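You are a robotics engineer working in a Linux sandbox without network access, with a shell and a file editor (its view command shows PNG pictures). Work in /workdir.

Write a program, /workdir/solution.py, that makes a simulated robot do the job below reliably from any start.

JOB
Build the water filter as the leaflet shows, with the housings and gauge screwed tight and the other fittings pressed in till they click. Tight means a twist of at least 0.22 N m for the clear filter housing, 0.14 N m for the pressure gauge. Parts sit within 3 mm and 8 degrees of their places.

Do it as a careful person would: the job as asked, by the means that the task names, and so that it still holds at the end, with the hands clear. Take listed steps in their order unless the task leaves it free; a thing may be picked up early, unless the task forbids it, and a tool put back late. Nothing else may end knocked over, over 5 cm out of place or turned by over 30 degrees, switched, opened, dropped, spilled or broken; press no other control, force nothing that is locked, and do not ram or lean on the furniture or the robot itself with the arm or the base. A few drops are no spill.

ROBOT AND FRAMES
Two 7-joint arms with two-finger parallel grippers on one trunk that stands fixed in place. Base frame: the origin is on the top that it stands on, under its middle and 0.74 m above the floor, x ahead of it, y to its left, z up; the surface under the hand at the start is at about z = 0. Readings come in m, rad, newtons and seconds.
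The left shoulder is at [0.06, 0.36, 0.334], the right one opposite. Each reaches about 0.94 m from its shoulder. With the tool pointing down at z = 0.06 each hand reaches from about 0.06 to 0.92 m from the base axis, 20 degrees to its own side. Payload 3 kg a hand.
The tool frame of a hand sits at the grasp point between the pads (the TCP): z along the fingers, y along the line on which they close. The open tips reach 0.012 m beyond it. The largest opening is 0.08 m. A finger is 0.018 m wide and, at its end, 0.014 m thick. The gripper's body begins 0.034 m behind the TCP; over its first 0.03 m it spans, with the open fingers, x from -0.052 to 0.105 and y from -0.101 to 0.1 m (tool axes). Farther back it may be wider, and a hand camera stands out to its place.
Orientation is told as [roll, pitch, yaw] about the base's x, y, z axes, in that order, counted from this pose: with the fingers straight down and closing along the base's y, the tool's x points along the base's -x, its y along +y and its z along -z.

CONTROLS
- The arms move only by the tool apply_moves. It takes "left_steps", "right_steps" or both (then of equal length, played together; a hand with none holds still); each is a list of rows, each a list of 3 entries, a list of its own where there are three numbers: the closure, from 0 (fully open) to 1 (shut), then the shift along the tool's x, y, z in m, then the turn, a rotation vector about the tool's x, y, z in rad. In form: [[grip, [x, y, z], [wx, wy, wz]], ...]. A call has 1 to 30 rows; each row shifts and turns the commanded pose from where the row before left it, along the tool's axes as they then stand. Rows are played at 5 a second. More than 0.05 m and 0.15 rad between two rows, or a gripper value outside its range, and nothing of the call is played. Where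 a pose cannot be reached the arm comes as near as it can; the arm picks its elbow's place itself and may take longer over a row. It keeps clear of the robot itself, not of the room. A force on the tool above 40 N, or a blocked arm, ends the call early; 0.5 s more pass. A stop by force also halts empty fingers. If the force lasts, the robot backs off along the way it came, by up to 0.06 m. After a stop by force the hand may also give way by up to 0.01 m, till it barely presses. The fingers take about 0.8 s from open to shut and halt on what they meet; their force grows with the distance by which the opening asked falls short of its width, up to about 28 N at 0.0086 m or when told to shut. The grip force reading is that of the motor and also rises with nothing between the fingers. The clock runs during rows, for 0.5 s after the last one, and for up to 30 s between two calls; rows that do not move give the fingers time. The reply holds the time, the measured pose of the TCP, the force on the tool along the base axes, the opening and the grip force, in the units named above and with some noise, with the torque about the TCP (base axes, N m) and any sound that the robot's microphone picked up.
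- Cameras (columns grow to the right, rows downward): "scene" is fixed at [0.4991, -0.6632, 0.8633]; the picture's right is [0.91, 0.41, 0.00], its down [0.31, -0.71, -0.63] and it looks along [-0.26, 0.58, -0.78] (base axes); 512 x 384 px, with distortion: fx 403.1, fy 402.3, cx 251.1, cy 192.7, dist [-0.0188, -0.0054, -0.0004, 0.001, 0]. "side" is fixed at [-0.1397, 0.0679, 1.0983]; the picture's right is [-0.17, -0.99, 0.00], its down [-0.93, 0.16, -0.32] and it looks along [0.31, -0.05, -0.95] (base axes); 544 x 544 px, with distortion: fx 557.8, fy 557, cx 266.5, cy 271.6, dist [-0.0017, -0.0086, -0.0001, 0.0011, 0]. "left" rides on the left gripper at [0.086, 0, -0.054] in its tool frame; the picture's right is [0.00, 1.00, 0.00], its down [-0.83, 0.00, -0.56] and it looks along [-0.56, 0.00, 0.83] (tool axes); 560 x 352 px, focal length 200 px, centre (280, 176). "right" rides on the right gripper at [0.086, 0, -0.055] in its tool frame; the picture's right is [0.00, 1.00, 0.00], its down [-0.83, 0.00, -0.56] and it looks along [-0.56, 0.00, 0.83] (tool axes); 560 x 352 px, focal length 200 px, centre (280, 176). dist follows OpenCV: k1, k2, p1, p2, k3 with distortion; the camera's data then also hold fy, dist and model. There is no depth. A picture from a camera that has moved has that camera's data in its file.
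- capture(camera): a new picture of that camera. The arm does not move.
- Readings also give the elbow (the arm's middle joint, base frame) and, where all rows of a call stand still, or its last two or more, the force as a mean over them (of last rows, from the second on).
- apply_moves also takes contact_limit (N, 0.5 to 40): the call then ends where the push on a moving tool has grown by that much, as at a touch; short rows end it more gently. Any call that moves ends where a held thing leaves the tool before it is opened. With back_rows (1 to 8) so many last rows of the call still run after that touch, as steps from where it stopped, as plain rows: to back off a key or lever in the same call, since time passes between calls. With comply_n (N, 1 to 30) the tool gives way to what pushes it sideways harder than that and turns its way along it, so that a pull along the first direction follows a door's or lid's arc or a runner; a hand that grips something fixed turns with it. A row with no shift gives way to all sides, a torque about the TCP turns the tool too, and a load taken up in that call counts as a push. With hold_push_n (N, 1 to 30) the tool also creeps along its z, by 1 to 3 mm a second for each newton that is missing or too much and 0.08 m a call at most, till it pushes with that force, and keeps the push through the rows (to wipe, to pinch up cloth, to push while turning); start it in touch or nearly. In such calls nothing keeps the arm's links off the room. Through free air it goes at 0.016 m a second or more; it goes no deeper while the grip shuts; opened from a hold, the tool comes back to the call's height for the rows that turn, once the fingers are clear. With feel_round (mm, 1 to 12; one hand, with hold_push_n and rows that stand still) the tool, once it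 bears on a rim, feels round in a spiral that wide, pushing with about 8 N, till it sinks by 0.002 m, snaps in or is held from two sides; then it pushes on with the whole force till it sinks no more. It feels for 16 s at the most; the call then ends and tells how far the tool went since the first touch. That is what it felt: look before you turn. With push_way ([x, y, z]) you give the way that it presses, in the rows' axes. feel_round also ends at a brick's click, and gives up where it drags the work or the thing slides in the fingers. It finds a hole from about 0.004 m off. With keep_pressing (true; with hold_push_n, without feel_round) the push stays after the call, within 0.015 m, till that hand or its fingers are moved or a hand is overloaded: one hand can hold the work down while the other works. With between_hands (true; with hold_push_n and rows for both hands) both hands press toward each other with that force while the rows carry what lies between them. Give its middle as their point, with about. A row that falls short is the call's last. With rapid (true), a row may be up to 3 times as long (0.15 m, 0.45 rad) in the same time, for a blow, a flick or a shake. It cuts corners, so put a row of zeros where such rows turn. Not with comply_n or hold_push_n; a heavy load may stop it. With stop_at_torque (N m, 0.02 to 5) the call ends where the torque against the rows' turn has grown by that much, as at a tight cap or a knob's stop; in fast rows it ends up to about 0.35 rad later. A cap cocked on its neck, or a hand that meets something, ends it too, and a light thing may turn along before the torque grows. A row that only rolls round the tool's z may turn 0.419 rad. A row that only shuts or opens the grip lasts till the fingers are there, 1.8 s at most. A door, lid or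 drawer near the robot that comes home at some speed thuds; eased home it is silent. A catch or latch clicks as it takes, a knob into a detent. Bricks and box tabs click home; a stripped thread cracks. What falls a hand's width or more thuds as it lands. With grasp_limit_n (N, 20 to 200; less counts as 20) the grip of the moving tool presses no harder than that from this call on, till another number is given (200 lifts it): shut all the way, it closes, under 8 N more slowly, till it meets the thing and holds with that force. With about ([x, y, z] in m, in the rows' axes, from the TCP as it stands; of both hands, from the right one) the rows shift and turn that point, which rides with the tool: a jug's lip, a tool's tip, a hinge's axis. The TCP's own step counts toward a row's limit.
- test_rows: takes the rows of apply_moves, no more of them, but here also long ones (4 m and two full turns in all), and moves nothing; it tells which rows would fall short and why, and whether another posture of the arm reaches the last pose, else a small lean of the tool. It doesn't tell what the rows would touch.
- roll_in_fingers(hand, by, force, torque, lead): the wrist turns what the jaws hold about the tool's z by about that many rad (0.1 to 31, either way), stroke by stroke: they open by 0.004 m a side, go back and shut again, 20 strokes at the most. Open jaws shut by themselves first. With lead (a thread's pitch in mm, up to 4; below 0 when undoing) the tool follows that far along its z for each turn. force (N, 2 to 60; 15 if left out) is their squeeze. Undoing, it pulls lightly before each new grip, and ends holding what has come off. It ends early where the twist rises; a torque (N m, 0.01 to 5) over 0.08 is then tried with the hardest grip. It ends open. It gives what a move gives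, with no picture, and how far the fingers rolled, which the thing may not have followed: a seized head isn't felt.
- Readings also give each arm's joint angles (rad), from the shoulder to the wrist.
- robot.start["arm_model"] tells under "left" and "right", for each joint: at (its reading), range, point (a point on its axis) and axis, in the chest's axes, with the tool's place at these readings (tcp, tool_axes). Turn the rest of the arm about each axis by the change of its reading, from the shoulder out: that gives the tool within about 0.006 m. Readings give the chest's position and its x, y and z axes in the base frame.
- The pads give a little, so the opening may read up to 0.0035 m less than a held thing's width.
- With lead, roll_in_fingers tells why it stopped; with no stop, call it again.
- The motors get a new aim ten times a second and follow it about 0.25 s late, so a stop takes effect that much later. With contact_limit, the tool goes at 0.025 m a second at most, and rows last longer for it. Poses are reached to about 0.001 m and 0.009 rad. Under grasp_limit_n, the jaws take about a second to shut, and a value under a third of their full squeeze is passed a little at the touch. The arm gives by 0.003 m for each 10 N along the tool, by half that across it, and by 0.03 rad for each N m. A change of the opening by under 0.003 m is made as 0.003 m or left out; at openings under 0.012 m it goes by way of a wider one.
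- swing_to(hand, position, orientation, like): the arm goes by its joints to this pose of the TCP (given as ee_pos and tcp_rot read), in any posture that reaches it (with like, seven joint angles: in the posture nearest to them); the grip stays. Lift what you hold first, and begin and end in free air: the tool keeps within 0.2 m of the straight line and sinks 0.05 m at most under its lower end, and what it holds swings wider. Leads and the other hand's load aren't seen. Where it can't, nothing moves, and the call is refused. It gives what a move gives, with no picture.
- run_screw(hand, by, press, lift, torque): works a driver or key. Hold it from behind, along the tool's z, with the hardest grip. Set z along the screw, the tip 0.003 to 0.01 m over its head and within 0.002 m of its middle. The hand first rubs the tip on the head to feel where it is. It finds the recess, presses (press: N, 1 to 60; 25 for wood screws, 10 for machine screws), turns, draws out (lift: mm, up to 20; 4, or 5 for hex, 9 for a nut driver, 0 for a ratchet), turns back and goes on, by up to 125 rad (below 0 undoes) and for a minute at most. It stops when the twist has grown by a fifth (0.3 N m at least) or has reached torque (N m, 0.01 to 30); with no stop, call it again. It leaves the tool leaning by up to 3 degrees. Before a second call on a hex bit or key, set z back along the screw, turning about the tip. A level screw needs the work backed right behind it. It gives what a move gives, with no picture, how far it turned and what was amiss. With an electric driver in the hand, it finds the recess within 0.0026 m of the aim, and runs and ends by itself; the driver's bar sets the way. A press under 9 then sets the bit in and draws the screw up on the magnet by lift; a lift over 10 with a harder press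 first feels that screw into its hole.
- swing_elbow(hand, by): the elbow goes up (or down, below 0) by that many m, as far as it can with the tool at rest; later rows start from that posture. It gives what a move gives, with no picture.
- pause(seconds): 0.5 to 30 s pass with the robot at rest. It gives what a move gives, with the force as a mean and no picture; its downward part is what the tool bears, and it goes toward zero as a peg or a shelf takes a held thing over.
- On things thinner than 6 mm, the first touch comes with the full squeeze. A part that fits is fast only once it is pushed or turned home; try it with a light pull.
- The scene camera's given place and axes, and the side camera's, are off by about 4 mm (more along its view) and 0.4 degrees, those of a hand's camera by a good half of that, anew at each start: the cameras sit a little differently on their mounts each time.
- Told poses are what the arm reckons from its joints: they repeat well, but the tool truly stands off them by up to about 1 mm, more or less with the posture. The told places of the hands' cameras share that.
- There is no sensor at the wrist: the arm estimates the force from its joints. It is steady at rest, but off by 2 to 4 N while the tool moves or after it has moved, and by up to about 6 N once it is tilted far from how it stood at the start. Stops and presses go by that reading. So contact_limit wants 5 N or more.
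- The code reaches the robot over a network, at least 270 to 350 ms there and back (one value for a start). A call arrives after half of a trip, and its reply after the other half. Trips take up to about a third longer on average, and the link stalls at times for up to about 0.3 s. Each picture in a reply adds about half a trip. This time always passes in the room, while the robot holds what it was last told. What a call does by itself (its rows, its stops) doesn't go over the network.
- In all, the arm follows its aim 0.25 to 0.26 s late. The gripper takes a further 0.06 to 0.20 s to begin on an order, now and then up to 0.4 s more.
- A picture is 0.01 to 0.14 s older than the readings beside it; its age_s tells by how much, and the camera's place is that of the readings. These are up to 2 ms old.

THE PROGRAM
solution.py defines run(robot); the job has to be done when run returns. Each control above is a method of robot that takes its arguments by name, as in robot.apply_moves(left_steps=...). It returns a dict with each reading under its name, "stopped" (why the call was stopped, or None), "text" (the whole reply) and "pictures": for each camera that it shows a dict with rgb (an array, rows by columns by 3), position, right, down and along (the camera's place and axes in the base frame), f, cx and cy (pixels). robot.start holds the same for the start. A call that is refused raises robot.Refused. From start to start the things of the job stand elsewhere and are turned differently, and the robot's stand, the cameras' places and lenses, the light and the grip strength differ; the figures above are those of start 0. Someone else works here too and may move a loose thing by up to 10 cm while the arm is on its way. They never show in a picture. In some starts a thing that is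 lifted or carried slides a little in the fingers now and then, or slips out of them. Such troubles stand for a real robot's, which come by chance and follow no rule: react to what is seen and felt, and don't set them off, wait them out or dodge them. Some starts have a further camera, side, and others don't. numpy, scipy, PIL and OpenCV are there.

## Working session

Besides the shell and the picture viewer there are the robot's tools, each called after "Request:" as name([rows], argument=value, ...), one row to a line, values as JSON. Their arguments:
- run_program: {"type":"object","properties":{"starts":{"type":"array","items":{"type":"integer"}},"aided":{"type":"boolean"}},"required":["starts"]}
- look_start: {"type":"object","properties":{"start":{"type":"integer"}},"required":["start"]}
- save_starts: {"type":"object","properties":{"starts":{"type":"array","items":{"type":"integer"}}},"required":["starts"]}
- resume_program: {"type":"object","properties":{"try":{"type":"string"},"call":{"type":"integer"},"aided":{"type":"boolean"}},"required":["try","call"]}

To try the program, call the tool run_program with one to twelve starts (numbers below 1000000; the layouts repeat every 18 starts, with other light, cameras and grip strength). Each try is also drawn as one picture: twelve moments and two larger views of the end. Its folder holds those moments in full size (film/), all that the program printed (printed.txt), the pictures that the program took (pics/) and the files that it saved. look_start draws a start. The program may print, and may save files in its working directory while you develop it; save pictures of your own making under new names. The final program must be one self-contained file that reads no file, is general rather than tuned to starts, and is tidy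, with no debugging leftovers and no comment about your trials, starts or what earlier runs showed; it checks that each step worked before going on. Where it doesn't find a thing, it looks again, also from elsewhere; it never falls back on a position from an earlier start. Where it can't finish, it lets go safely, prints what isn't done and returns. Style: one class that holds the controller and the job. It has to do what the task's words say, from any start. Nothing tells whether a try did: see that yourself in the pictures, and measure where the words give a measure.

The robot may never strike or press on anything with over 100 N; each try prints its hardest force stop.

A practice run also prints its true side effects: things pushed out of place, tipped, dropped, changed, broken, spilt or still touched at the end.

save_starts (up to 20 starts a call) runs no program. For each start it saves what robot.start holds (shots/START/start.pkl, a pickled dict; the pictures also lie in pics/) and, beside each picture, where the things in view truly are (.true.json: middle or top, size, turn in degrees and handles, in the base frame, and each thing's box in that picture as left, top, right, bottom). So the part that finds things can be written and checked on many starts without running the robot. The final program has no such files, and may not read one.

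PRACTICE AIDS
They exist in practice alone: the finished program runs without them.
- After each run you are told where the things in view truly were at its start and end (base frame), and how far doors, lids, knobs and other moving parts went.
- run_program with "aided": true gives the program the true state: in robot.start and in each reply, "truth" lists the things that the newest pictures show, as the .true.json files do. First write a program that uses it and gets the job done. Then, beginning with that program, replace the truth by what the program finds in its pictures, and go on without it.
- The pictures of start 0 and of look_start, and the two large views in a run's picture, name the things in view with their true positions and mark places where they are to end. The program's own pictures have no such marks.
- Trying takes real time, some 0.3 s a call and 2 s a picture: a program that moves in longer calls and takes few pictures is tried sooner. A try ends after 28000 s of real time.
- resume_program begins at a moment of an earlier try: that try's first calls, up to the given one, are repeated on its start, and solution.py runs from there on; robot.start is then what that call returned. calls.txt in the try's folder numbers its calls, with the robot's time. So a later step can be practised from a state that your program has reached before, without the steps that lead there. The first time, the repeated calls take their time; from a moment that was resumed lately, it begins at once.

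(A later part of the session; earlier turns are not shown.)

```bash
cd /workdir && cat src/30_vision.py src/32_colour.py src/36_track.py src/90_dev.py
```

```text
# --------------------------------------------------------- pictures, edges

def camera_pose(view):
    """Where a picture was taken from: the told pose with the camera's found mounting error."""
    return view.told @ view.mount.error


def project(view, points):
    seen = local(camera_pose(view), points)
    return seen[..., :2] / np.maximum(seen[..., 2:], 1e-3) * view.focal + view.centre


def lens_of(view):
    return np.array([[view.focal, 0, view.centre[0]], [0, view.focal, view.centre[1]], [0, 0, 1]])


def sample(image, pixels):
    pixels = np.asarray(pixels, np.float32)
    grid = pixels.reshape(len(pixels), -1, 2)
    values = cv2.remap(image, grid, None, cv2.INTER_LINEAR, borderMode=cv2.BORDER_CONSTANT)
    return values.reshape(pixels.shape[:-1] + image.shape[2:])


def in_sight(view, points, screens=()):
    """Which points lie in the picture, not behind the fingers or the given things."""
    shown = sample(view.free, project(view, points)) > 0.99
    eye = camera_pose(view)[:3, 3]
    for shape, pose in ((thing.shape, thing.pose) for thing in screens):
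        rays, to_middle = points[shown] - eye, carry(pose, shape.middle) - eye
        along = np.clip(rays @ to_middle / np.sum(rays ** 2, 1), 0, 1)
        if len(rays) and np.linalg.norm(rays * along[:, None] - to_middle, axis=1).min() < shape.reach:
            shown[shown] = cast(shape, local(pose, eye), rays @ pose[:3, :3], 0.5 * MM).min(1) > 0.985
    return shown


def trace(view, shape, pose, screens=()):
    """The shown outline of a shape: its points, their pixels, and the outline's normals in the picture."""
    points, tangents, shown = outline(shape, local(pose, camera_pose(view)[:3, 3]))
    points, tangents = carry(pose, points[shown]), tangents[shown] @ pose[:3, :3].T
    if len(points):
        shown = in_sight(view, points, screens)
        points, tangents = points[shown], tangents[shown]
    pixels = project(view, points)
    run = project(view, points + 1e-4 * tangents) - pixels
    return points, pixels, run[:, ::-1] * (1, -1) / (np.linalg.norm(run, axis=1, keepdims=True) + 1e-12)


def find_edges(view, pixels, normals, spread):
    """Offsets in pixels to the likeliest edge along each normal, and how clear that edge is (0 to 1)."""
    steps = np.arange(-math.ceil(5 * spread) - 3, math.ceil(5 * spread) + 4) * 0.5
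    line = pixels[:, None] + steps[None, :, None] * normals[:, None]
    slope_x, slope_y = sample(view.slope_x, line), sample(view.slope_y, line)
    nx, ny = normals[:, None, :1], normals[:, None, 1:]
    across = np.linalg.norm(slope_x * nx + slope_y * ny, axis=2)
    along = np.linalg.norm(slope_y * nx - slope_x * ny, axis=2)
    before, here, after = across[:, :-2], across[:, 1:-1], across[:, 2:]
    faint = sample(view.faint, pixels)[:, None]
    clear = here ** 2 / (here ** 2 + faint ** 2 + 4 * along[:, 1:-1] ** 2) * ((here >= before) & (here > after))
    best = np.argmax(clear * here ** 0.3 * np.exp(-0.5 * (steps[1:-1] / spread) ** 2), axis=1)
    pick = np.arange(len(pixels)), best
    shift = 0.25 * (before[pick] - after[pick]) / np.minimum(before[pick] - 2 * here[pick] + after[pick], -1e-9)
    return steps[1:-1][best] + np.clip(shift, -0.25, 0.25), clear[pick]


def pixel_rates(view, points, normals):
    """How far outline points move along their normals, in pixels, for each metre that they are shifted."""
    camera = camera_pose(view)
    seen = local(camera, points)
    depth = seen[:, 2:]
    rates = np.hstack([normals, -np.sum(normals * seen[:, :2], 1, keepdims=True) / depth]) * view.focal / depth
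    return rates @ camera[:3, :3].T


def make_view(picture, mount, tool, opening):
    """A hand camera's picture with its slopes and the mask of what the gripper leaves free."""
    axes = Rotation.from_matrix(np.column_stack([picture[k] for k in ("right", "down", "along")])).as_matrix()
    rgb = np.asarray(picture["rgb"], np.float32)
    smooth = cv2.GaussianBlur(rgb, (0, 0), 0.7)
    view = Record(told=frame(picture["position"], axes), mount=mount, tool=tool, opening=opening, rgb=smooth,
                  focal=picture["f"], centre=np.array([picture["cx"], picture["cy"]]) - 0.5, maps={},
                  slope_x=cv2.Scharr(smooth, -1, 1, 0) / 32, slope_y=cv2.Scharr(smooth, -1, 0, 1) / 32)
    grain = np.percentile(np.linalg.norm(view.slope_x, axis=2), 30)
    view.faint = (2.0 * grain + 0.3 + 0.012 * cv2.GaussianBlur(rgb.mean(2), (0, 0), 3)).astype(np.float32)
    free = np.ones(rgb.shape[:2], np.uint8)
    for box in finger_blocks(opening) + PALM:
        pixels = project(view, carry(tool @ box.pose, CORNERS * box.half))
        cv2.fillConvexPoly(free, cv2.convexHull(np.clip(pixels, -4000, 4000).astype(np.int32)), 0)
    free = cv2.erode(free, np.ones((2 * mount.doubt + 1,) * 2, np.uint8))
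    free[:3] = free[-3:] = free[:, :3] = free[:, -3:] = 0
    view.free = free.astype(np.float32)
    return view


# ---------------------------------------------------------------- colours

# Mean and spread of warmth (red over blue), greenness and lightness, all as logarithms.
TONES = {
    "wood": ((0.53, 0.06, 0.0), (0.10, 0.035, 0.30)),
    "white": ((0.0, 0.0, 0.55), (0.06, 0.03, 0.38)),
    "cream": ((0.23, 0.07, 0.25), (0.07, 0.03, 0.50)),
    "clear": ((-0.33, 0.02, 0.45), (0.09, 0.03, 0.30)),
    "grey": ((-0.23, -0.01, -0.2), (0.06, 0.03, 0.22)),
    "black": ((-0.17, -0.03, -0.9), (0.14, 0.04, 0.45)),
    "azure": ((-0.55, 0.0, -0.15), (0.10, 0.03, 0.28)),
    "blue": ((-1.1, 0.02, -0.15), (0.22, 0.07, 0.45)),
    "red": ((1.0, -0.47, -0.3), (0.28, 0.13, 0.50)),
    "orange": ((0.97, -0.04, -0.15), (0.17, 0.05, 0.35)),
    "green": ((-0.23, 0.46, -0.1), (0.12, 0.10, 0.50)),
}
TONE_LOW, TONE_STEP, TONE_BINS = np.float32([-1.4, -0.6, -1.3]), np.float32([0.025, 0.0125, 0.1]), (110, 92, 23)


def tone_table():
    """For each colour, how likely a pixel of each tone belongs to it; the last entry is for unseen pixels."""
    grid = np.indices(TONE_BINS).reshape(3, -1).T * TONE_STEP + TONE_LOW
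    odds = {name: (1 + np.sum(((grid - mean) / spread) ** 2, 1) / 12) ** -7.5 / np.prod(spread) ** 0.5
            for name, (mean, spread) in TONES.items()}
    total = sum(odds.values()) + 0.05
    odds["blue"] = odds["blue"] * np.clip(-0.5 - 1.4 * grid[:, 0], 0, 1)
    odds["black"] = odds["black"] + 0.7 * odds["grey"]
    odds["steel"] = odds["white"] + odds["black"] + odds["clear"] + 0.5 * odds["cream"]
    return {name: np.float32(np.append(share / total, 0)) for name, share in odds.items()}


TONE_TABLE = tone_table()
UNSEEN = int(np.prod(TONE_BINS))


def colour_cast(warmth, greenness, weight):
    """The shift of warmth and greenness that best explains the pixels as table, boards and white things."""
    span, step = (np.arange(-40, 41), np.arange(-20, 21)), TONE_STEP[:2]
    counts = np.histogram2d(warmth.ravel() / step[0], greenness.ravel() / step[1], weights=weight.ravel(),
                            bins=(np.arange(-56.5, 57), np.arange(-28.5, 29)))[0]
    grid = np.stack(np.meshgrid(*span, indexing="ij"), -1) * step
    likely = sum(np.exp(-0.5 * np.sum(((grid - TONES[name][0][:2]) / TONES[name][1][:2]) ** 2, -1)) * share
                 for name, share in (("white", 1), ("wood", 0.6), ("azure", 0.6), ("grey", 0.3)))
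    fit = cv2.matchTemplate(np.float32(counts), np.float32(np.log1p(likely / 0.05)), cv2.TM_CCORR)
    return (np.unravel_index(fit.argmax(), fit.shape) - np.array([16, 8])) * step


def tone_map(view):
    """Each pixel's entry in the tone table. Lightness is told against the table top round about."""
    def blurred(image):
        small = cv2.resize(np.float32(image), None, fx=1 / 16, fy=1 / 16, interpolation=cv2.INTER_AREA)
        return cv2.GaussianBlur(small, (0, 0), 4) + 0.01 * small.mean() + 1e-9

    def near(name):
        (warm, green, _), (spread, _, _) = TONES[name]
        return (np.abs(warmth - warm) < 1.4 * spread) & (np.abs(greenness - green) < 0.06)

    red, green, blue = cv2.split(np.log(view.rgb + 2))
    light = (red + green + blue) / 3 - math.log(140)
    warmth, greenness = red - blue + 0.09 * light, green - (red + blue) / 2
    weight = ((view.rgb.max(2) < 245) * (2 - view.free))[::4, ::4]
    cast_warmth, cast_greenness = colour_cast(warmth[::4, ::4], greenness[::4, ::4], weight)
    warmth, greenness = warmth - float(cast_warmth), greenness - float(cast_greenness)
    known = {name: near(name) * view.free * share for name, share in (("wood", 1), ("azure", 1), ("white", 0.05))}
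    usual = blurred(sum(mask * (light - TONES[name][0][2]) for name, mask in known.items()))
    light -= cv2.resize(usual / blurred(sum(known.values())), light.shape[::-1])
    bins = [np.int32((value - low) / step + 0.5)
            for value, low, step in zip((warmth, greenness, light), TONE_LOW, TONE_STEP)]
    return np.where(view.free > 0, np.ravel_multi_index(bins, TONE_BINS, mode="clip"), UNSEEN).astype(np.int32)


def tones_at(view, points):
    pixels = np.int32(project(view, points).clip(0, np.array(view.tones.shape[::-1]) - 1) + 0.5)
    return view.tones[pixels[..., 1], pixels[..., 0]]


def refit(kind, pose, views, play, screens=(), spreads=(3, 2.5, 2, 1.5, 1, 1)):
    """The thing as the views show it near a known pose, with a `score` of about 1 if it is there."""
    thing = make_thing(kind, pose, play, screens)
    refine([(view, thing) for view in views], spreads)
    thing.score = (rate_poses(kind, thing.pose[None], views)[0] + thing.fit) / CLEAR_SCORE.get(kind, 1.75)
    return thing


def refit_held(kind, pose, view, dice):
    """A held part as its hand's camera shows it. It may have slid down between the pads or turned in them."""
    def fitted(guess, slack):
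        play = slack * leeway((0.0006, 0.0004, 0.002), (0.015, 0.03, 0.015), axes)
        play[:3, 3:] = np.cross(play[3:, 3:].T, carry(guess, SHAPES[kind].middle) - pivot).T
        return refit(kind, guess, [view], play)

    across, pivot = view.tool[:3, 1], view.tool[:3, 3]
    ahead = unit(np.cross(across, Z))
    axes = np.column_stack([ahead, across, np.cross(ahead, across)])
    drops = dice.uniform(-0.001, 0.004 if kind == "ring" else 0.035, 700) * dice.choice((0.3, 1), 700)
    slides = np.array([shifted(turned(pose, turn(angle * across), pivot), axes @ (forth, 0, -drop))
                       for drop, (forth, angle) in zip(drops, dice.standard_t(2, (700, 2)) * (0.001, 0.03))])
    kept, best = fitted(pose, 1), np.argsort(-rate_poses(kind, slides, [view]))
    slid = max((fitted(slides[k], 2) for k in best[[0, 3, 12]]), key=lambda thing: thing.score)
    return slid if slid.score > kept.score + 0.1 else kept


def refit_ring(seat, view, screens):
    """A ring round its collar as a view shows it: down on its seat, or hung up on one side."""
    middle = carry(seat, SHAPES["ring"].middle)
    askew = [shifted(turned(seat, turn(0.32 * level(k * math.pi / 6)), middle), 0.0085 * Z) for k in range(12)]
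    down = refit("ring", seat, [view], leeway((0.001, 0.001, 0.0004), 0.01), screens)
    hung = max((refit("ring", pose, [view], leeway(0.001, 0.08), screens) for pose in askew), key=lambda ring: ring.fit)
    return hung if hung.fit > down.fit + 0.05 else down


# ---- development hooks
import pickle as _pk, time as _tm, traceback as _tb, os as _os
np.set_printoptions(suppress=True, linewidth=220, precision=1)
_D = Record(log=None, truth=[], calls=0, replies=None, time=0, depth=0, b=None, t0=_tm.time())
_KNOWN = ('time', 'left_', 'right_', 'chest', 'left joints allow', 'right joints allow', 'stops so far')
def _log(*a):
    _D.log.write(f"{_D.calls:4d} {_D.time:6.1f} " + " ".join(map(str, a)) + "\n"); _D.log.flush()
def _mm(v): return "[" + " ".join(f"{x*1000:.1f}" for x in v) + "]"
def _true(kind, pose):
    name = {'grey board': 'grey parts', 'blue board': 'blue parts'}.get(kind, kind)
    mid = carry(pose, SHAPES[kind].middle)
    c = [t for t in _D.truth if name in t['name']]
    if not c: return _mm(mid) + ' tilt%.1f' % (angle_between(pose[:3, 2], Z) / DEG)
    t = min(c, key=lambda t: length(t['centre'] - mid))
    return f"{_mm(mid)} err{_mm(mid - t['centre'])} tilt {angle_between(pose[:3,2],Z)/DEG:.1f}/{t['tilt']}" + (f" yaw {azimuth_of(pose[:3,0])/DEG:.1f}/{t['yaw']}" if kind not in ROUND else '')
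class _Rec:
    def __init__(s, robot):
        s._r = robot; s.start = robot.start; s.Refused = robot.Refused
        s._save('start', {}, robot.start)
    def _save(s, name, k, r):
        if _D.replies:
            if isinstance(r, dict): r = {**r, 'pictures': {c: {**p, 'rgb': cv2.imencode('.png', p['rgb'])[1]} for c, p in (r.get('pictures') or {}).items()}}
            _pk.dump((name, k, r), _D.replies); _D.replies.flush()
    def __getattr__(s, name):
        def call(**k):
            _D.calls += 1
            try: r = getattr(s._r, name)(**k)
            except s.Refused as e:
                s._save(name, k, str(e)); _log('REFUSED', name, str(e)[:150], k if name == 'swing_to' else ''); raise
            s._save(name, k, r)
            if name == 'capture': _D.truth = r.get('truth') or []; _log('  . capture', k['camera']); return r
            _D.time = r['time']; h = k.get('hand') or ('left' if 'left_steps' in k else 'right')
            arm = _D.b.arms[h == 'right']; T = frame(r[h + '_ee_pos'], Rotation.from_euler('xyz', r[h + '_tcp_rot']).as_matrix() @ DOWN)
            extra = [l[:150] for l in r['text'].split('\n') if not l.startswith(_KNOWN)]
            _log('  .', h[0], 'swing' if name == 'swing_to' else len(k[h + '_steps']), {a: b for a, b in k.items() if not isinstance(b, (list, str))} or '', _mm(T[:3, 3]), 'e' + _mm(T[:3, 3] - arm.aim[:3, 3]), _mm(turn_vector(T[:3, :3] @ arm.aim[:3, :3].T)),
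                 'F', r[h + '_contact_force'], 'Mz', r[h + '_moment'][2], 'op %.1f' % (r[h + '_opening'] * 1000), 'dq%.2f' % length(np.subtract(r[h + '_joint angles'], k['like'])) if 'like' in k else '', *(['!'] + extra if extra else []))
            return r
        return call
def _wrap(owner, name, before=None, after=None):
    f = owner[name] if isinstance(owner, dict) else getattr(owner, name)
    def g(*a, **k):
        if before: before(*a, **k)
        try: r = f(*a, **k)
        except Exception as e:
            if not getattr(e, 'told', 0): e.told = 1; _log('HITCH', type(e).__name__, e, '' if type(e) in (RuntimeError, LookupError) else _tb.format_exc())
            raise
        if after: after(r, *a, **k)
        return r
    owner.__setitem__(name, g) if isinstance(owner, dict) else setattr(owner, name, g)
def _st(s): return f"{s.arm.name} {_mm(s.tool[:3,3])} tilt{angle_between(s.tool[:3,2],-Z)/DEG:.0f} op{s.opening*1000:.0f} c{s.cost:.1f}" if hasattr(s, 'tool') else 'held'
import sys as _sys
_G = globals()
_wrap(_G, 'refit', after=lambda t, kind, pose, *a, **k: _log('    fit', _sys._getframe(2).f_code.co_name, kind, 's%.2f f%.2f' % (t.score, t.fit), 'd' + _mm(middle_of(t) - carry(pose, t.shape.middle)), _true(kind, t.pose)))
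_wrap(_G, 'refit_held', before=lambda kind, pose, *a: _log('    prior', kind, _true(kind, pose)))
_wrap(_G, 'search', after=lambda t, kind, *a, **k: _log('  search', kind, t and 's%.2f f%.2f ' % (t.score, t.fit) + _true(kind, t.pose)))
_wrap(_G, 'plan_way', after=lambda w, *a: _log('  way c%.1f' % w.cost, [round(r.tool[2, 3] * 1000) for r in getattr(w, 'rungs', [])]))
_wrap(_G, 'plan_stroke', after=lambda s, sc, kind, p: _log('STROKE', kind, s.cost < 1e9 and _st(s) + ' sweep%.0f' % (s.sweep / DEG)))
_wrap(FilterBuilder, 'choose_move', after=lambda m, *a: _log('MOVE', m.part.kind, _st(m.take), '->', _st(m.put), 'final' * m.put.final, 'w%.0f tips%.0f gc%.1f' % (m.put.grip.width * 1000, m.put.grip.tips * 1000, m.put.grip.cost), 'cpu%.0f real%.0f' % (_tm.process_time(), _tm.time() - _D.t0)))
_wrap(FilterBuilder, 'advance', after=lambda r, b, step, n: step.done and _log('DONE', step.kind, 'run%.2f' % (step.run / 2 / math.pi) if step.run else ''))
_wrap(_G, 'plan_poke', after=lambda s, *a: _log('MOVE poke', s.cost < 1e9 and _st(s)))
def _peek(b, arm, *names):
    b.robot.capture(camera=arm.name); _log('    TRUE', [(t['name'].split()[-1], _mm(t['centre']), t['yaw'], t['tilt']) for t in _D.truth if any(n in t['name'] for n in names) and length((t['centre'] - b.tool(arm)[:3, 3])[:2]) < (0.2 if 'base' in t['name'] else .07)])
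_wrap(FilterBuilder, 'survey'); _wrap(FilterBuilder, 'park')
_wrap(FilterBuilder, 'turn_on', after=lambda r, b, step, s: r and _log('TWIST %.2f run%.2f' % (r, step.run / 2 / math.pi)))
def run(robot, record=True):
    _D.log = open('log.txt' if record else '/tmp/replay.txt', 'w'); _D.replies = record and open('replies.pkl', 'wb')
    _D.b = FilterBuilder(_Rec(robot))
    if 'DEV_SETUP' in _G: DEV_SETUP(_D.b)
    try: _D.b.run()
    except SystemExit: pass
    finally: _log('END', sum(s.done for s in _D.b.steps), 'cpu%.0f real%.0f' % (_tm.process_time(), _tm.time() - _D.t0))
```

```bash
cd /workdir && cat src/34_search.py src/40_arm.py
```

```text
# --------------------------------------------------------- finding things

CLEAR_SCORE = {"base": 1.5, "leaflet": 1.6, "grey board": 1.3, "blue board": 1.45, "spout": 1.45, "elbow": 1.5}
PLAIN = ("white", "steel", "black")
MOUNT_DOUBT = (0.003, 0.003)


def grain_map(view):
    """How strongly, and along which doubled angle, edges run near each pixel."""
    xx, yy, xy = (cv2.transform(a * b, np.ones((1, 3))) for a, b in
                  ((view.slope_x, view.slope_x), (view.slope_y, view.slope_y), (view.slope_x, view.slope_y)))
    scale = view.free / (1.3 * cv2.GaussianBlur(xx + yy, (0, 0), 2.5) + 2 * view.faint ** 2)
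    return cv2.GaussianBlur(cv2.merge([(yy - xx) * scale, -2 * xy * scale]), (0, 0), 1.2)


def read_view(picture, mount, tool, opening):
    view = make_view(picture, mount, tool, opening)
    view.tones, view.grain = tone_map(view), grain_map(view)
    return view


@functools.lru_cache(None)
def probes(kind):
    """A few points of a thing's faces, edges and axes, enough to rate many poses quickly."""
    shape = SHAPES[kind]
    faces = skin(shape, 400)
    colours, picks, weights = np.array(faces.colours), [], []
    for colour in sorted(set(faces.colours) - {None}):
        own = np.flatnonzero(colours == colour)
        share = len(own) / len(colours)
        chosen = own[np.unique(np.linspace(0, len(own) - 1, 8 + int(90 * share)).astype(int))]
        picks += list(chosen)
        weights += [(share + 0.18) / len(chosen)] * len(chosen)
    main = "white" if kind == "gauge" else max(set(colours[picks]), key=list(colours).count)
    stride = 1 + (len(shape.points) + 2 * len(shape.side_rod)) // 110
    rims, side_rod = shape.points[::stride], shape.side_rod[::stride]
    ways = np.array([way for way in itertools.product((-1, 0, 1), repeat=3) if any(way)])
    open_to = np.array([cast(shape, shape.middle + way, rims - shape.middle - way, 0.15 * MM).min(1) > 1 for way in ways])
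    return Record(points=faces.points[picks], normals=faces.normals[picks], weights=np.array(weights) / sum(weights),
                  colours=colours[picks], main_colour=main, hull=np.vstack([faces.points[::4], rims]), rims=rims,
                  rim_ways=shape.tangents[::stride], ways=ways / np.linalg.norm(ways, axis=1)[:, None], open_to=open_to,
                  spine=shape.start[side_rod] + shape.axis[side_rod] * shape.side_height[::stride, None], side_rod=side_rod)


def rate_poses(kind, poses, views):
    """How well the colours and edges of the views agree with the thing at each pose; about 1 at best."""
    shape, probe = SHAPES[kind], probes(kind)
    total, weight = np.zeros(len(poses)), np.full(len(poses), 1e-6)
    tangents = np.float32(np.vstack([probe.rim_ways] + [shape.axis[probe.side_rod]] * 2).T)
    for view in views:
        height, width = view.tones.shape
        seen = inverse(camera_pose(view))[:3] @ poses
        eyes = np.float32(-np.einsum("nij,ni->nj", seen[:, :, :3], seen[:, :, 3]))
        turns, shifts = np.split(np.float32(lens_of(view) @ seen), [3], axis=2)

        def places(points):
            x, y, z = (turns @ np.float32(points) + shifts).transpose(1, 0, 2)
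            x, y = x / np.maximum(z, 1e-3), y / np.maximum(z, 1e-3)
            return x, y, np.int32(y.clip(0, height - 1) + 0.5) * width + np.int32(x.clip(0, width - 1) + 0.5)

        tones = view.tones.ravel()[places(probe.points.T)[2]]
        facing = np.maximum(eyes @ probe.normals.T - np.sum(probe.points * probe.normals, 1), 0) * probe.weights
        match = np.empty(tones.shape, np.float32)
        for colour in set(probe.colours):
            match[:, probe.colours == colour] = TONE_TABLE[colour][tones[:, probe.colours == colour]]
        shown = facing * (tones != UNSEEN) / (facing.sum(1, keepdims=True) + 1e-9)

        across = np.cross(shape.axis, eyes[:, None] - shape.start)
        across = (across * (shape.radius / (np.linalg.norm(across, axis=2) + 1e-9))[..., None])[:, probe.side_rod]
        edges = np.concatenate([np.broadcast_to(probe.rims, (len(poses),) + probe.rims.shape),
                                probe.spine + across, probe.spine - across], 1)
        x, y, index = places(edges.transpose(0, 2, 1))
        dx, dy, dz = (turns @ tangents).transpose(1, 0, 2)
        dx, dy = dx - x * dz, dy - y * dz
        run = np.hypot(dx, dy) + 1e-9
        grain = view.grain.reshape(-1, 2)[index]
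        along = (grain[..., 0] * (dx * dx - dy * dy) + grain[..., 1] * 2 * dx * dy) / run ** 2
        run[:, :len(probe.rims)] *= probe.open_to[np.argmax((eyes - shape.middle) @ probe.ways.T, 1)]

        nearness = 1 / np.linalg.norm(eyes - shape.middle, axis=1).clip(0.15) ** 2
        total += nearness * (0.5 * np.sum(shown * match, 1) + np.sum(run * along, 1) / run.sum(1))
        weight += nearness * (0.1 + 0.9 * shown.sum(1))
    return total / weight


def patches(kind, views, low, high, others):
    """Yields clusters of points at which the views agree on the thing's main colour, the likeliest first."""
    reach, colour = SHAPES[kind].reach, probes(kind).main_colour
    step, heights = max(0.003, reach / 15), np.linspace(0.005, 1.6 * min(reach, 0.06), 8)
    columns, rows = np.int32((np.subtract(high, low)[:2]) / step) + 1
    spots = np.stack(np.meshgrid(low[0] + step * np.arange(columns), low[1] + step * np.arange(rows), heights), -1)
    bulky = ("housing", "leaflet", *COLLARS) + ("base",) * (colour in PLAIN)
    hulls = [carry(thing.pose, probes(thing.kind).hull) for thing in others if thing.kind in bulky]
    tally = np.zeros((rows, columns, len(heights), 2), np.float32)
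    for view in views:
        bare = view.free.copy()
        for corners in hulls:
            corners = corners[local(camera_pose(view), corners)[:, 2] > 0.03]
            if len(corners):
                cv2.fillConvexPoly(bare, cv2.convexHull(np.int32(project(view, corners))), 0)
        camera = lens_of(view) @ inverse(camera_pose(view))[:3]
        image = cv2.merge([TONE_TABLE[colour][view.tones] * bare, bare])
        for k, height in enumerate(heights):
            plane = camera @ np.array([[step, 0, low[0]], [0, step, low[1]], [0, 0, height], [0, 0, 1]])
            tally[:, :, k] += cv2.warpPerspective(image, plane, (columns, rows), flags=cv2.WARP_INVERSE_MAP | cv2.INTER_LINEAR)
    votes = (tally[..., 0] / (tally[..., 1] + 0.5)) ** 2
    likely = votes > 0.05
    votes[likely] *= room_round([t for t in others if "board" not in t.kind], spots[likely]) > 0.004
    for twin in (thing for thing in others if thing.kind == kind):
        votes *= np.linalg.norm(spots[..., :2] - middle_of(twin)[:2], axis=3) > 0.04
    wider = cv2.getStructuringElement(cv2.MORPH_ELLIPSE, (2 * int(1.1 * reach / step) + 1,) * 2)
    peaks = cv2.morphologyEx(cv2.GaussianBlur(votes, (0, 0), 0.25 * reach / step), cv2.MORPH_TOPHAT, wider).max(2)
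    while peaks.max() > 0.005:
        away = np.linalg.norm(spots[..., 0, :2] - spots[np.unravel_index(peaks.argmax(), peaks.shape)][0, :2], axis=2)
        peaks[away < reach] = 0
        yield spots[away < 0.8 * reach].reshape(-1, 3), votes[away < 0.8 * reach].ravel().astype(float) ** 2 + 1e-9


def scatter(kind, spots, votes, count, dice):
    """Random poses of a thing at rest that pass through the spots."""
    probe = probes(kind)
    yaw, spin = dice.uniform(-math.pi, math.pi, (2, count))
    draw = dice.random(count) * (kind not in FURNITURE)
    tilt = np.where(draw < 0.25, 0, np.where(draw < 0.65, math.pi / 2, np.arccos(dice.uniform(-1, 1, count))))
    spin = np.where(draw < 0.65, np.sign(spin) * tilt, spin)
    yaw = yaw / 5 - math.pi / 2 if kind in FURNITURE and kind != "base" else yaw
    poses = np.tile(np.eye(4), (count, 1, 1))
    poses[:, :3, :3] = Rotation.from_euler("ZYZ", np.column_stack([yaw, tilt, spin])).as_matrix()
    anchors = dice.choice(probe.points[probe.colours == probe.main_colour], (12, count)).mean(0)
    through = dice.choice(spots, (12, count), p=votes / votes.sum()).mean(0)
    poses[:, :3, 3] = through - np.einsum("nij,nj->ni", poses[:, :3, :3], anchors)
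    poses[:, 2, 3] = 0 if kind in FURNITURE else poses[:, 2, 3] + dice.uniform(0, 0.016, count) - foot_of(kind, poses)
    return poses


def foot_of(kind, poses):
    return (poses[..., 2, :3] @ probes(kind).hull.T).min(-1) + poses[..., 2, 3]


def landmarks(kind, poses):
    """Points of a thing that tell its poses apart, whatever its turn about a round axis."""
    shape = SHAPES[kind]
    ways = [Z, -Z] + [X] * (kind not in ROUND)
    return (poses[:, :3, :3] @ (shape.middle + 0.7 * shape.reach * np.array(ways)).T + poses[:, :3, 3:]).reshape(len(poses), -1)


def climb(kind, poses, rate, dice, keep=15, rounds=11):
    """Improves the best of the poses by ever smaller random steps. Gives a few unlike ones, the best first."""
    shape, flat = SHAPES[kind], kind in FURNITURE
    scores = rate(poses)
    for stage in np.linspace(0, 1, rounds):
        marks, open_scores, best = landmarks(kind, poses), scores.copy(), []
        while len(best) < keep * 0.2 ** stage and np.isfinite(open_scores.max()):
            best.append(open_scores.argmax())
            open_scores[np.linalg.norm(marks - marks[best[-1]], axis=1) < 0.6 * shape.reach] = -np.inf
        poses, scores = poses[best], scores[best]
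        if stage == 1:
            return poses
        young = np.repeat(poses, 14 * keep // max(len(poses), keep // 3), 0)
        steps = 0.25 * 0.25 ** stage * dice.standard_t(3, (len(young), 6)) * (dice.random((len(young), 6)) < 0.6)
        steps *= (0.08, 0.08, 0, 0, 0, 0.5) if flat else np.append(shape.half.clip(0.012, 0.04), (1.3, 1.3, 1.3))
        change = np.tile(np.eye(4), (len(young), 1, 1))
        change[:, :3, :3] = Rotation.from_rotvec(steps[:, 3:]).as_matrix()
        pivots = dice.choice(probes(kind).points, (2, len(young))).mean(0)
        change[:, :3, 3] = steps[:, :3] + pivots - np.einsum("nij,nj->ni", change[:, :3, :3], pivots)
        young = young @ change
        poses, scores = np.concatenate([poses, young]), np.concatenate([scores, rate(young)])


def leeway(shift, spin, axes=np.eye(3)):
    """How far a pose may be off: metres along and radians about the given axes."""
    return np.kron(np.eye(2), axes) * np.concatenate([np.ones(3) * shift, np.ones(3) * spin])


def refine(sightings, spreads=(2.5, 2, 1.5, 1, 1), mounts=()):
    """Moves things, and camera mounts, within their leeway till their outlines lie on the pictures' edges.

    A sighting is a view and a thing with shape, pose, leeway and screens. Each thing is also given
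    `fit`, the share of its outline that lies on an edge, and `shown`, the length of that outline.
    """
    things = list({id(thing): thing for _, thing in sightings}.values())
    columns = {id(item): 6 * k + np.arange(6) for k, item in enumerate(things + list(mounts))}
    moved = np.zeros(6 * len(columns))
    for spread in spreads:
        stiffness, pull = np.eye(len(moved)), -moved
        for thing in things:
            thing.fit, thing.shown = 0.0, 1e-9
        for view, thing in sightings:
            points, pixels, normals = trace(view, thing.shape, thing.pose, thing.screens)
            if len(points) < 4:
                continue
            offsets, clear = find_edges(view, pixels, normals, spread)
            rates, camera = pixel_rates(view, points, normals), camera_pose(view)
            slopes = np.hstack([rates, np.cross(points - carry(thing.pose, thing.shape.middle), rates)]) @ thing.leeway
            index = columns[id(thing)]
            if id(view.mount) in columns:
                turning = np.cross(points - camera[:3, 3], rates)
                slopes = np.hstack([slopes, -np.hstack([rates, turning]) @ leeway(*MOUNT_DOUBT, camera[:3, :3])])
                index = np.concatenate([index, columns[id(view.mount)]])
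            weights = clear / (1 + (offsets / (0.6 * spread)) ** 2) ** 2 / (0.5 + spread) ** 2 * min(1, 150 / len(points))
            stiffness[np.ix_(index, index)] += slopes.T @ (slopes * weights[:, None])
            pull[index] += slopes.T @ (weights * offsets)
            zoom = np.linalg.norm(rates, axis=1) * MM
            thing.fit += np.sum(zoom * clear / (1 + (offsets / (0.8 + 0.3 * zoom)) ** 4))
            thing.shown += zoom.sum()
        step = np.linalg.solve(stiffness, pull)
        moved += step
        for thing in things:
            change = thing.leeway @ step[columns[id(thing)]]
            thing.pose = shifted(turned(thing.pose, turn(change[3:]), carry(thing.pose, thing.shape.middle)), change[:3])
            thing.fit /= thing.shown
        for mount in mounts:
            change = leeway(*MOUNT_DOUBT) @ step[columns[id(mount)]]
            mount.error = mount.error @ frame(change[:3], turn(change[3:]))


def make_thing(kind, pose, play=None, screens=()):
    return Record(kind=kind, shape=SHAPES[kind], pose=pose, leeway=play, screens=list(screens), fit=0.0, shown=0.0)


def middle_of(thing):
    return carry(thing.pose, thing.shape.middle)


def room_round(things, points, enough=0.03):
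    """Distances from points to the nearest of the things, as far as they are under `enough`."""
    room = np.full(len(points), enough)
    for thing in things:
        own = local(thing.pose, points)
        near = np.flatnonzero(np.all(np.abs(own - thing.shape.middle) < thing.shape.half + enough, 1))
        if len(near):
            room[near] = np.minimum(room[near], clearance(thing.shape, own[near]))
    return room


def best_views(views, place, count=5):
    ranked = sorted(views, key=lambda view: length(camera_pose(view)[:3, 3] - place) + (not in_sight(view, place[None])[0]))
    return ranked[:count]


def socket_feet(kind, things):
    """Where the foot of a fitting is when it stands in one of the boards' sockets."""
    stem, radius = STEMS.get(kind, (0, 0))
    return [carry(thing.pose, np.array([x, y, top - stem]) * MM) for thing in things
            for x, y, top, bore in SOCKETS.get(thing.kind, ()) if 0 < bore - radius < 1]


def likely_poses(kind, things, dice):
    """Guesses for the things whose colour alone does not give them away."""
    if kind == "leaflet":
        return [frame((x, y, 0), turn(yaw * Z)) for x, y, yaw in dice.uniform((0.45, -0.2, -1.75), (0.75, 0.3, -1.4), (600, 3))]
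    return [frame(foot, turn(spin * Z) @ turn(0.06 * Y)) for foot in socket_feet(kind, things)
            for spin in np.arange(0, 2 * math.pi, 0.1) if kind == "spout"]


def resting(kind, others):
    """A rating of how natural poses are for a thing at rest, and the leeway that it has there."""
    feet = np.reshape(socket_feet(kind, others), (-1, 1, 3))
    twins = np.reshape([middle_of(thing) for thing in others if thing.kind == kind], (-1, 1, 3))

    def natural(poses):
        foot = foot_of(kind, poses)
        afloat = np.clip(foot - 0.018, 0, 0.005) + np.maximum(-0.002 - foot, 0)
        averted = (poses[:, 0, 1] < 0.7) * (kind in FURNITURE[1:])
        socketed = np.exp(-np.sum((poses[:, :3, 3] - feet) ** 2, 2) / 0.003 ** 2).sum(0) * (poses[:, 2, 2] > 0.98)
        middles = poses[:, :3, :3] @ SHAPES[kind].middle + poses[:, :3, 3]
        taken = np.sum(np.linalg.norm(middles - twins, axis=2) < 0.02, 0)
        return 0.03 * (poses[:, 2, 2] > 0.99) + 0.3 * socketed - 20 * afloat - averted - taken

    return natural, leeway((0.01, 0.01, 0), 0.05 * Z) if kind in FURNITURE else leeway(0.004, 0.15)


def settle(kind, poses, views, others, dice, prior=None):
    """The thing at the best pose to be reached from the guesses, with a `score` of about 1 if it is there."""
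    def rate(poses):
        return rate_poses(kind, poses, views) + natural(poses)

    natural, play = prior or resting(kind, others)
    views = best_views(views, carry(poses.mean(0), SHAPES[kind].middle), 10 if kind == "leaflet" else 5)
    found = [make_thing(kind, pose, play, others) for pose in climb(kind, poses, rate, dice)]
    for thing in found:
        refine([(view, thing) for view in views])
        overlap = np.mean(room_round(others, carry(thing.pose, probes(kind).hull)) < -0.003)
        halo = middle_of(thing) + 1.2 * thing.shape.reach * np.array([level(k * math.pi / 8) for k in range(16)])
        alike = np.mean([TONE_TABLE[probes(kind).main_colour][tones_at(view, halo)] for view in views])
        evidence = rate(thing.pose[None])[0] + thing.fit - 0.4 * alike
        thing.score = evidence / CLEAR_SCORE.get(kind, 1.75) - min(0.3, 2 * overlap)
    return max(found, key=lambda thing: thing.score)


def search(kind, views, low, high, others, dice, hints=(), tries=6):
    """Looks for a thing within an area, first at the hinted poses. Gives the best match, or None."""
    found = [settle(kind, np.array(hints), views, others, dice)] if len(hints) else []
    for spots, votes in itertools.islice(patches(kind, views, low, high, others), tries):
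        if any(thing.score > 0.9 for thing in found):
            break
        found.append(settle(kind, scatter(kind, spots, votes, 600, dice), views, others, dice))
    best = max(found, key=lambda thing: thing.score, default=None)
    if best:
        again = scatter(kind, middle_of(best)[None], np.ones(1), 900 if best.score < 1 else 200, dice)
        flips = [best.pose @ turned(np.eye(4), turn(math.pi * axis), best.shape.middle + slide * MM * Z)
                 for axis in ([Z] if kind in FURNITURE else [X, Y, Z, unit(X + Z), unit(X - Z)]) for slide in (-9, -4, 0, 4)]
        best = settle(kind, np.concatenate([again, flips, [best.pose]]), views, others, dice)
    return best


def pad_sighting(view):
    """The open fingers in their own camera's picture: they show how that camera sits on its mount."""
    pads = Record(shape=PAD_LINES, pose=view.tool, leeway=leeway(1e-4, 0), screens=[])
    return Record(**{**vars(view), "free": np.ones_like(view.free)}), pads


def table_edge(views, origin, outward, span):
    """How far from the origin the wooden top ends in one direction, judged over a strip to the left of that line."""
    steps = np.arange(0, 0.6, 0.004)
    spots = origin + steps[:, None, None] * outward + np.linspace(0, span, 40)[:, None] * np.cross(Z, outward)
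    tones = np.array([tones_at(view, spots) for view in views])
    wooden = (TONE_TABLE["wood"] + TONE_TABLE["orange"])[tones] - 0.3 * (tones != UNSEEN)
    return steps[np.argmax(np.cumsum(wooden.sum((0, 2))))]


# ------------------------------------------------------------- kinematics

EASY_POSTURE = np.array([0, 0.1, 0, 2.3, 0, 0.7, 0])
TIGHTEST_ELBOW = 2.96


def make_chain(model, chest):
    """The fixed steps between an arm's joints, each of which turns about its own z."""
    steps, before = [], inverse(chest)
    for point, axis, at in zip(model["point"], model["axis"], model["at"]):
        joint = frame(point, turn_onto(Z, unit(axis)))
        steps.append(inverse(before) @ joint @ frame(axes=turn(-at * Z)))
        before = joint
    tool = frame(model["tcp"], Rotation.from_matrix(np.transpose(model["tool_axes"])).as_matrix())
    low, high = np.transpose(model["range"]) + [[0.1], [-0.1]]
    low[3], high[3] = 0.85, TIGHTEST_ELBOW
    return Record(steps=steps, tip=inverse(before) @ tool, low=low, high=high, shoulder=(steps[0] @ steps[1])[:3, 3])


def joint_frames(chain, postures):
    """For each posture, the frames of the seven joints and of the tool."""
    postures = np.atleast_2d(postures)
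    spins = np.tile(np.eye(4), postures.shape + (1, 1))
    spins[..., 0, 0] = spins[..., 1, 1] = np.cos(postures)
    spins[..., 1, 0] = np.sin(postures)
    spins[..., 0, 1] = -spins[..., 1, 0]
    frames = [chain.steps[0] @ spins[:, 0]]
    for k in range(1, 7):
        frames.append(frames[-1] @ chain.steps[k] @ spins[:, k])
    return np.stack(frames + [frames[-1] @ chain.tip], 1)


def follow(chain, postures, goals, rounds=3, ease=0.0):
    """The postures that reach the goals by the least joint motion, as the arm's own control does; nan if none.

    With `ease`, the elbow also settles toward standing upright over the line from shoulder to wrist.
    """
    postures = np.array(postures, float, ndmin=2)
    live = np.isfinite(postures).all(1)
    angles, goals = postures[live], np.reshape(goals, (-1, 4, 4))[live]
    for left in range(rounds * live.any(), 0, -1):
        frames = joint_frames(chain, angles)
        axes, tool = frames[:, :7, :3, 2], frames[:, 7]
        rates = np.concatenate([np.cross(axes, tool[:, None, :3, 3] - frames[:, :7, :3, 3]), axes], 2)
        spin = Rotation.from_matrix(goals[:, :3, :3] @ tool[:, :3, :3].transpose(0, 2, 1)).as_rotvec()
        error = np.hstack([goals[:, :3, 3] - tool[:, :3, 3], spin])
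        drift = -ease * (left > 2) * angles * (0, 0, 1, 0, 0, 0, 0)
        wanted = error - np.einsum("nji,nj->ni", rates, drift)
        push = np.linalg.solve(rates.transpose(0, 2, 1) @ rates + 1e-5 * np.eye(6), wanted[..., None])
        step = drift + (rates @ push)[..., 0]
        size = np.abs(step).max(1, keepdims=True)
        angles = angles + step / np.maximum(1, size / 0.5)
        reached = (size[:, 0] < 0.02) & np.all((chain.low - 0.03 < angles) & (angles < chain.high + 0.03), 1)
        postures[live] = np.where(reached[:, None], angles, np.nan)
    return postures


def postures_for(chain, goals, bend=1, swivel=0.0):
    """Postures that reach the goals with the wrist bent one way (1) or the other (-1); nan if none."""
    def aim(joint, have, want):
        frames = joint_frames(chain, postures)
        axis = frames[:, joint, :3, 2]
        have, want = np.cross(axis, have(frames)), np.cross(axis, want)
        postures[:, joint] += np.arctan2(np.sum(np.cross(have, want) * axis, 1), np.sum(have * want, 1))

    folds = np.linspace(3.0, 0.5, 26)
    spans = joint_frames(chain, np.outer(folds, np.eye(7)[3]))[:, 4, :3, 3] - chain.shoulder
    wrist = goals[:, :3, 3] - 0.207 * goals[:, :3, 2] - chain.shoulder
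    postures = np.tile(EASY_POSTURE * (1, 1, 1, 1, 1, bend, 1) + swivel * np.eye(7)[2], (len(goals), 1))
    offset = -0.088 * wrist * (1, 1, 0) / np.linalg.norm(wrist[:, :2], axis=1, keepdims=True)
    for _ in range(2):
        postures[:, 3] = np.interp(np.linalg.norm(wrist + offset, axis=1), np.linalg.norm(spans, axis=1), folds)
        for joint in (0, 1):
            aim(joint, lambda frames: frames[:, 4, :3, 3] - chain.shoulder, wrist + offset)
        for joint in (4, 5) if bend > 0 else (5,):
            aim(joint, lambda frames: frames[:, 7, :3, 2], goals[:, :3, 2])
        frames = joint_frames(chain, postures)
        offset = frames[:, 4, :3, 3] - frames[:, 7, :3, 3] + 0.207 * frames[:, 7, :3, 2]
    aim(6, lambda frames: frames[:, 7, :3, 0], goals[:, :3, 0])
    middle = (chain.low + chain.high) / 2
    return follow(chain, wrap(postures - middle) + middle, goals, 7, ease=float(not swivel))


def posture_costs(chain, postures):
    """How awkward postures are; inf beyond the joints' ranges."""
    spare = np.minimum(postures - chain.low, chain.high - postures)
    costs = np.sum(np.exp(-spare.clip(0) / (0.2, 0.2, 0.2, 0.05, 0.3, 0.12, 0.2)), 1) * 2 + 0.15 * postures[:, 4] ** 2
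    return np.where(np.all(spare > 0, 1), costs + 0.8 * postures[:, 2] ** 2, np.inf)


ARM_RADII = np.array([80, 85, 75, 70, 65, 55, 55, 60]) * MM


def arm_balls(frames):
    """Centres of balls that cover an arm from the upper arm to the last joint."""
    upper, elbow, wrist, tool = (frames[:, k, :3, 3] for k in (2, 3, 4, 7))
    forearm, side, pointing = (frames[:, k, :3, 2] for k in (4, 5, 7))
    back = forearm * np.sign(np.sum(forearm * (elbow - wrist), 1, keepdims=True))
    return np.stack([upper, elbow, wrist + 0.27 * back, wrist + 0.14 * back, wrist, wrist + 0.07 * side,
                     wrist - 0.07 * side, tool - 0.207 * pointing], 1)


def arm_thing(chain, posture):
    """An arm at rest as an obstacle for the other one, with the berth that the robot keeps round it."""
    frames = joint_frames(chain, posture)[0]
    joints = [chain.shoulder * (1, 1, 0), *frames[[1, 2, 3, 4], :3, 3], carry(frames[7], -0.207 * Z), frames[6, :3, 3]]
    axles = [(carry(frames[k], -0.08 * Z), carry(frames[k], 0.08 * Z)) for k in (1, 3)]
    links = [rod((a + 0.07 * unit(a - b)) / MM, (b + 0.07 * unit(b - a)) / MM, 100, rims="")
             for a, b in [*zip(joints, joints[1:]), *axles]]
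    hand = block((-75, -125, -130), (135, 125, 35), within=frames[7], edges=False)
    return Record(kind="arm", shape=make_shape(links, [hand], 1.0), pose=np.eye(4))
```

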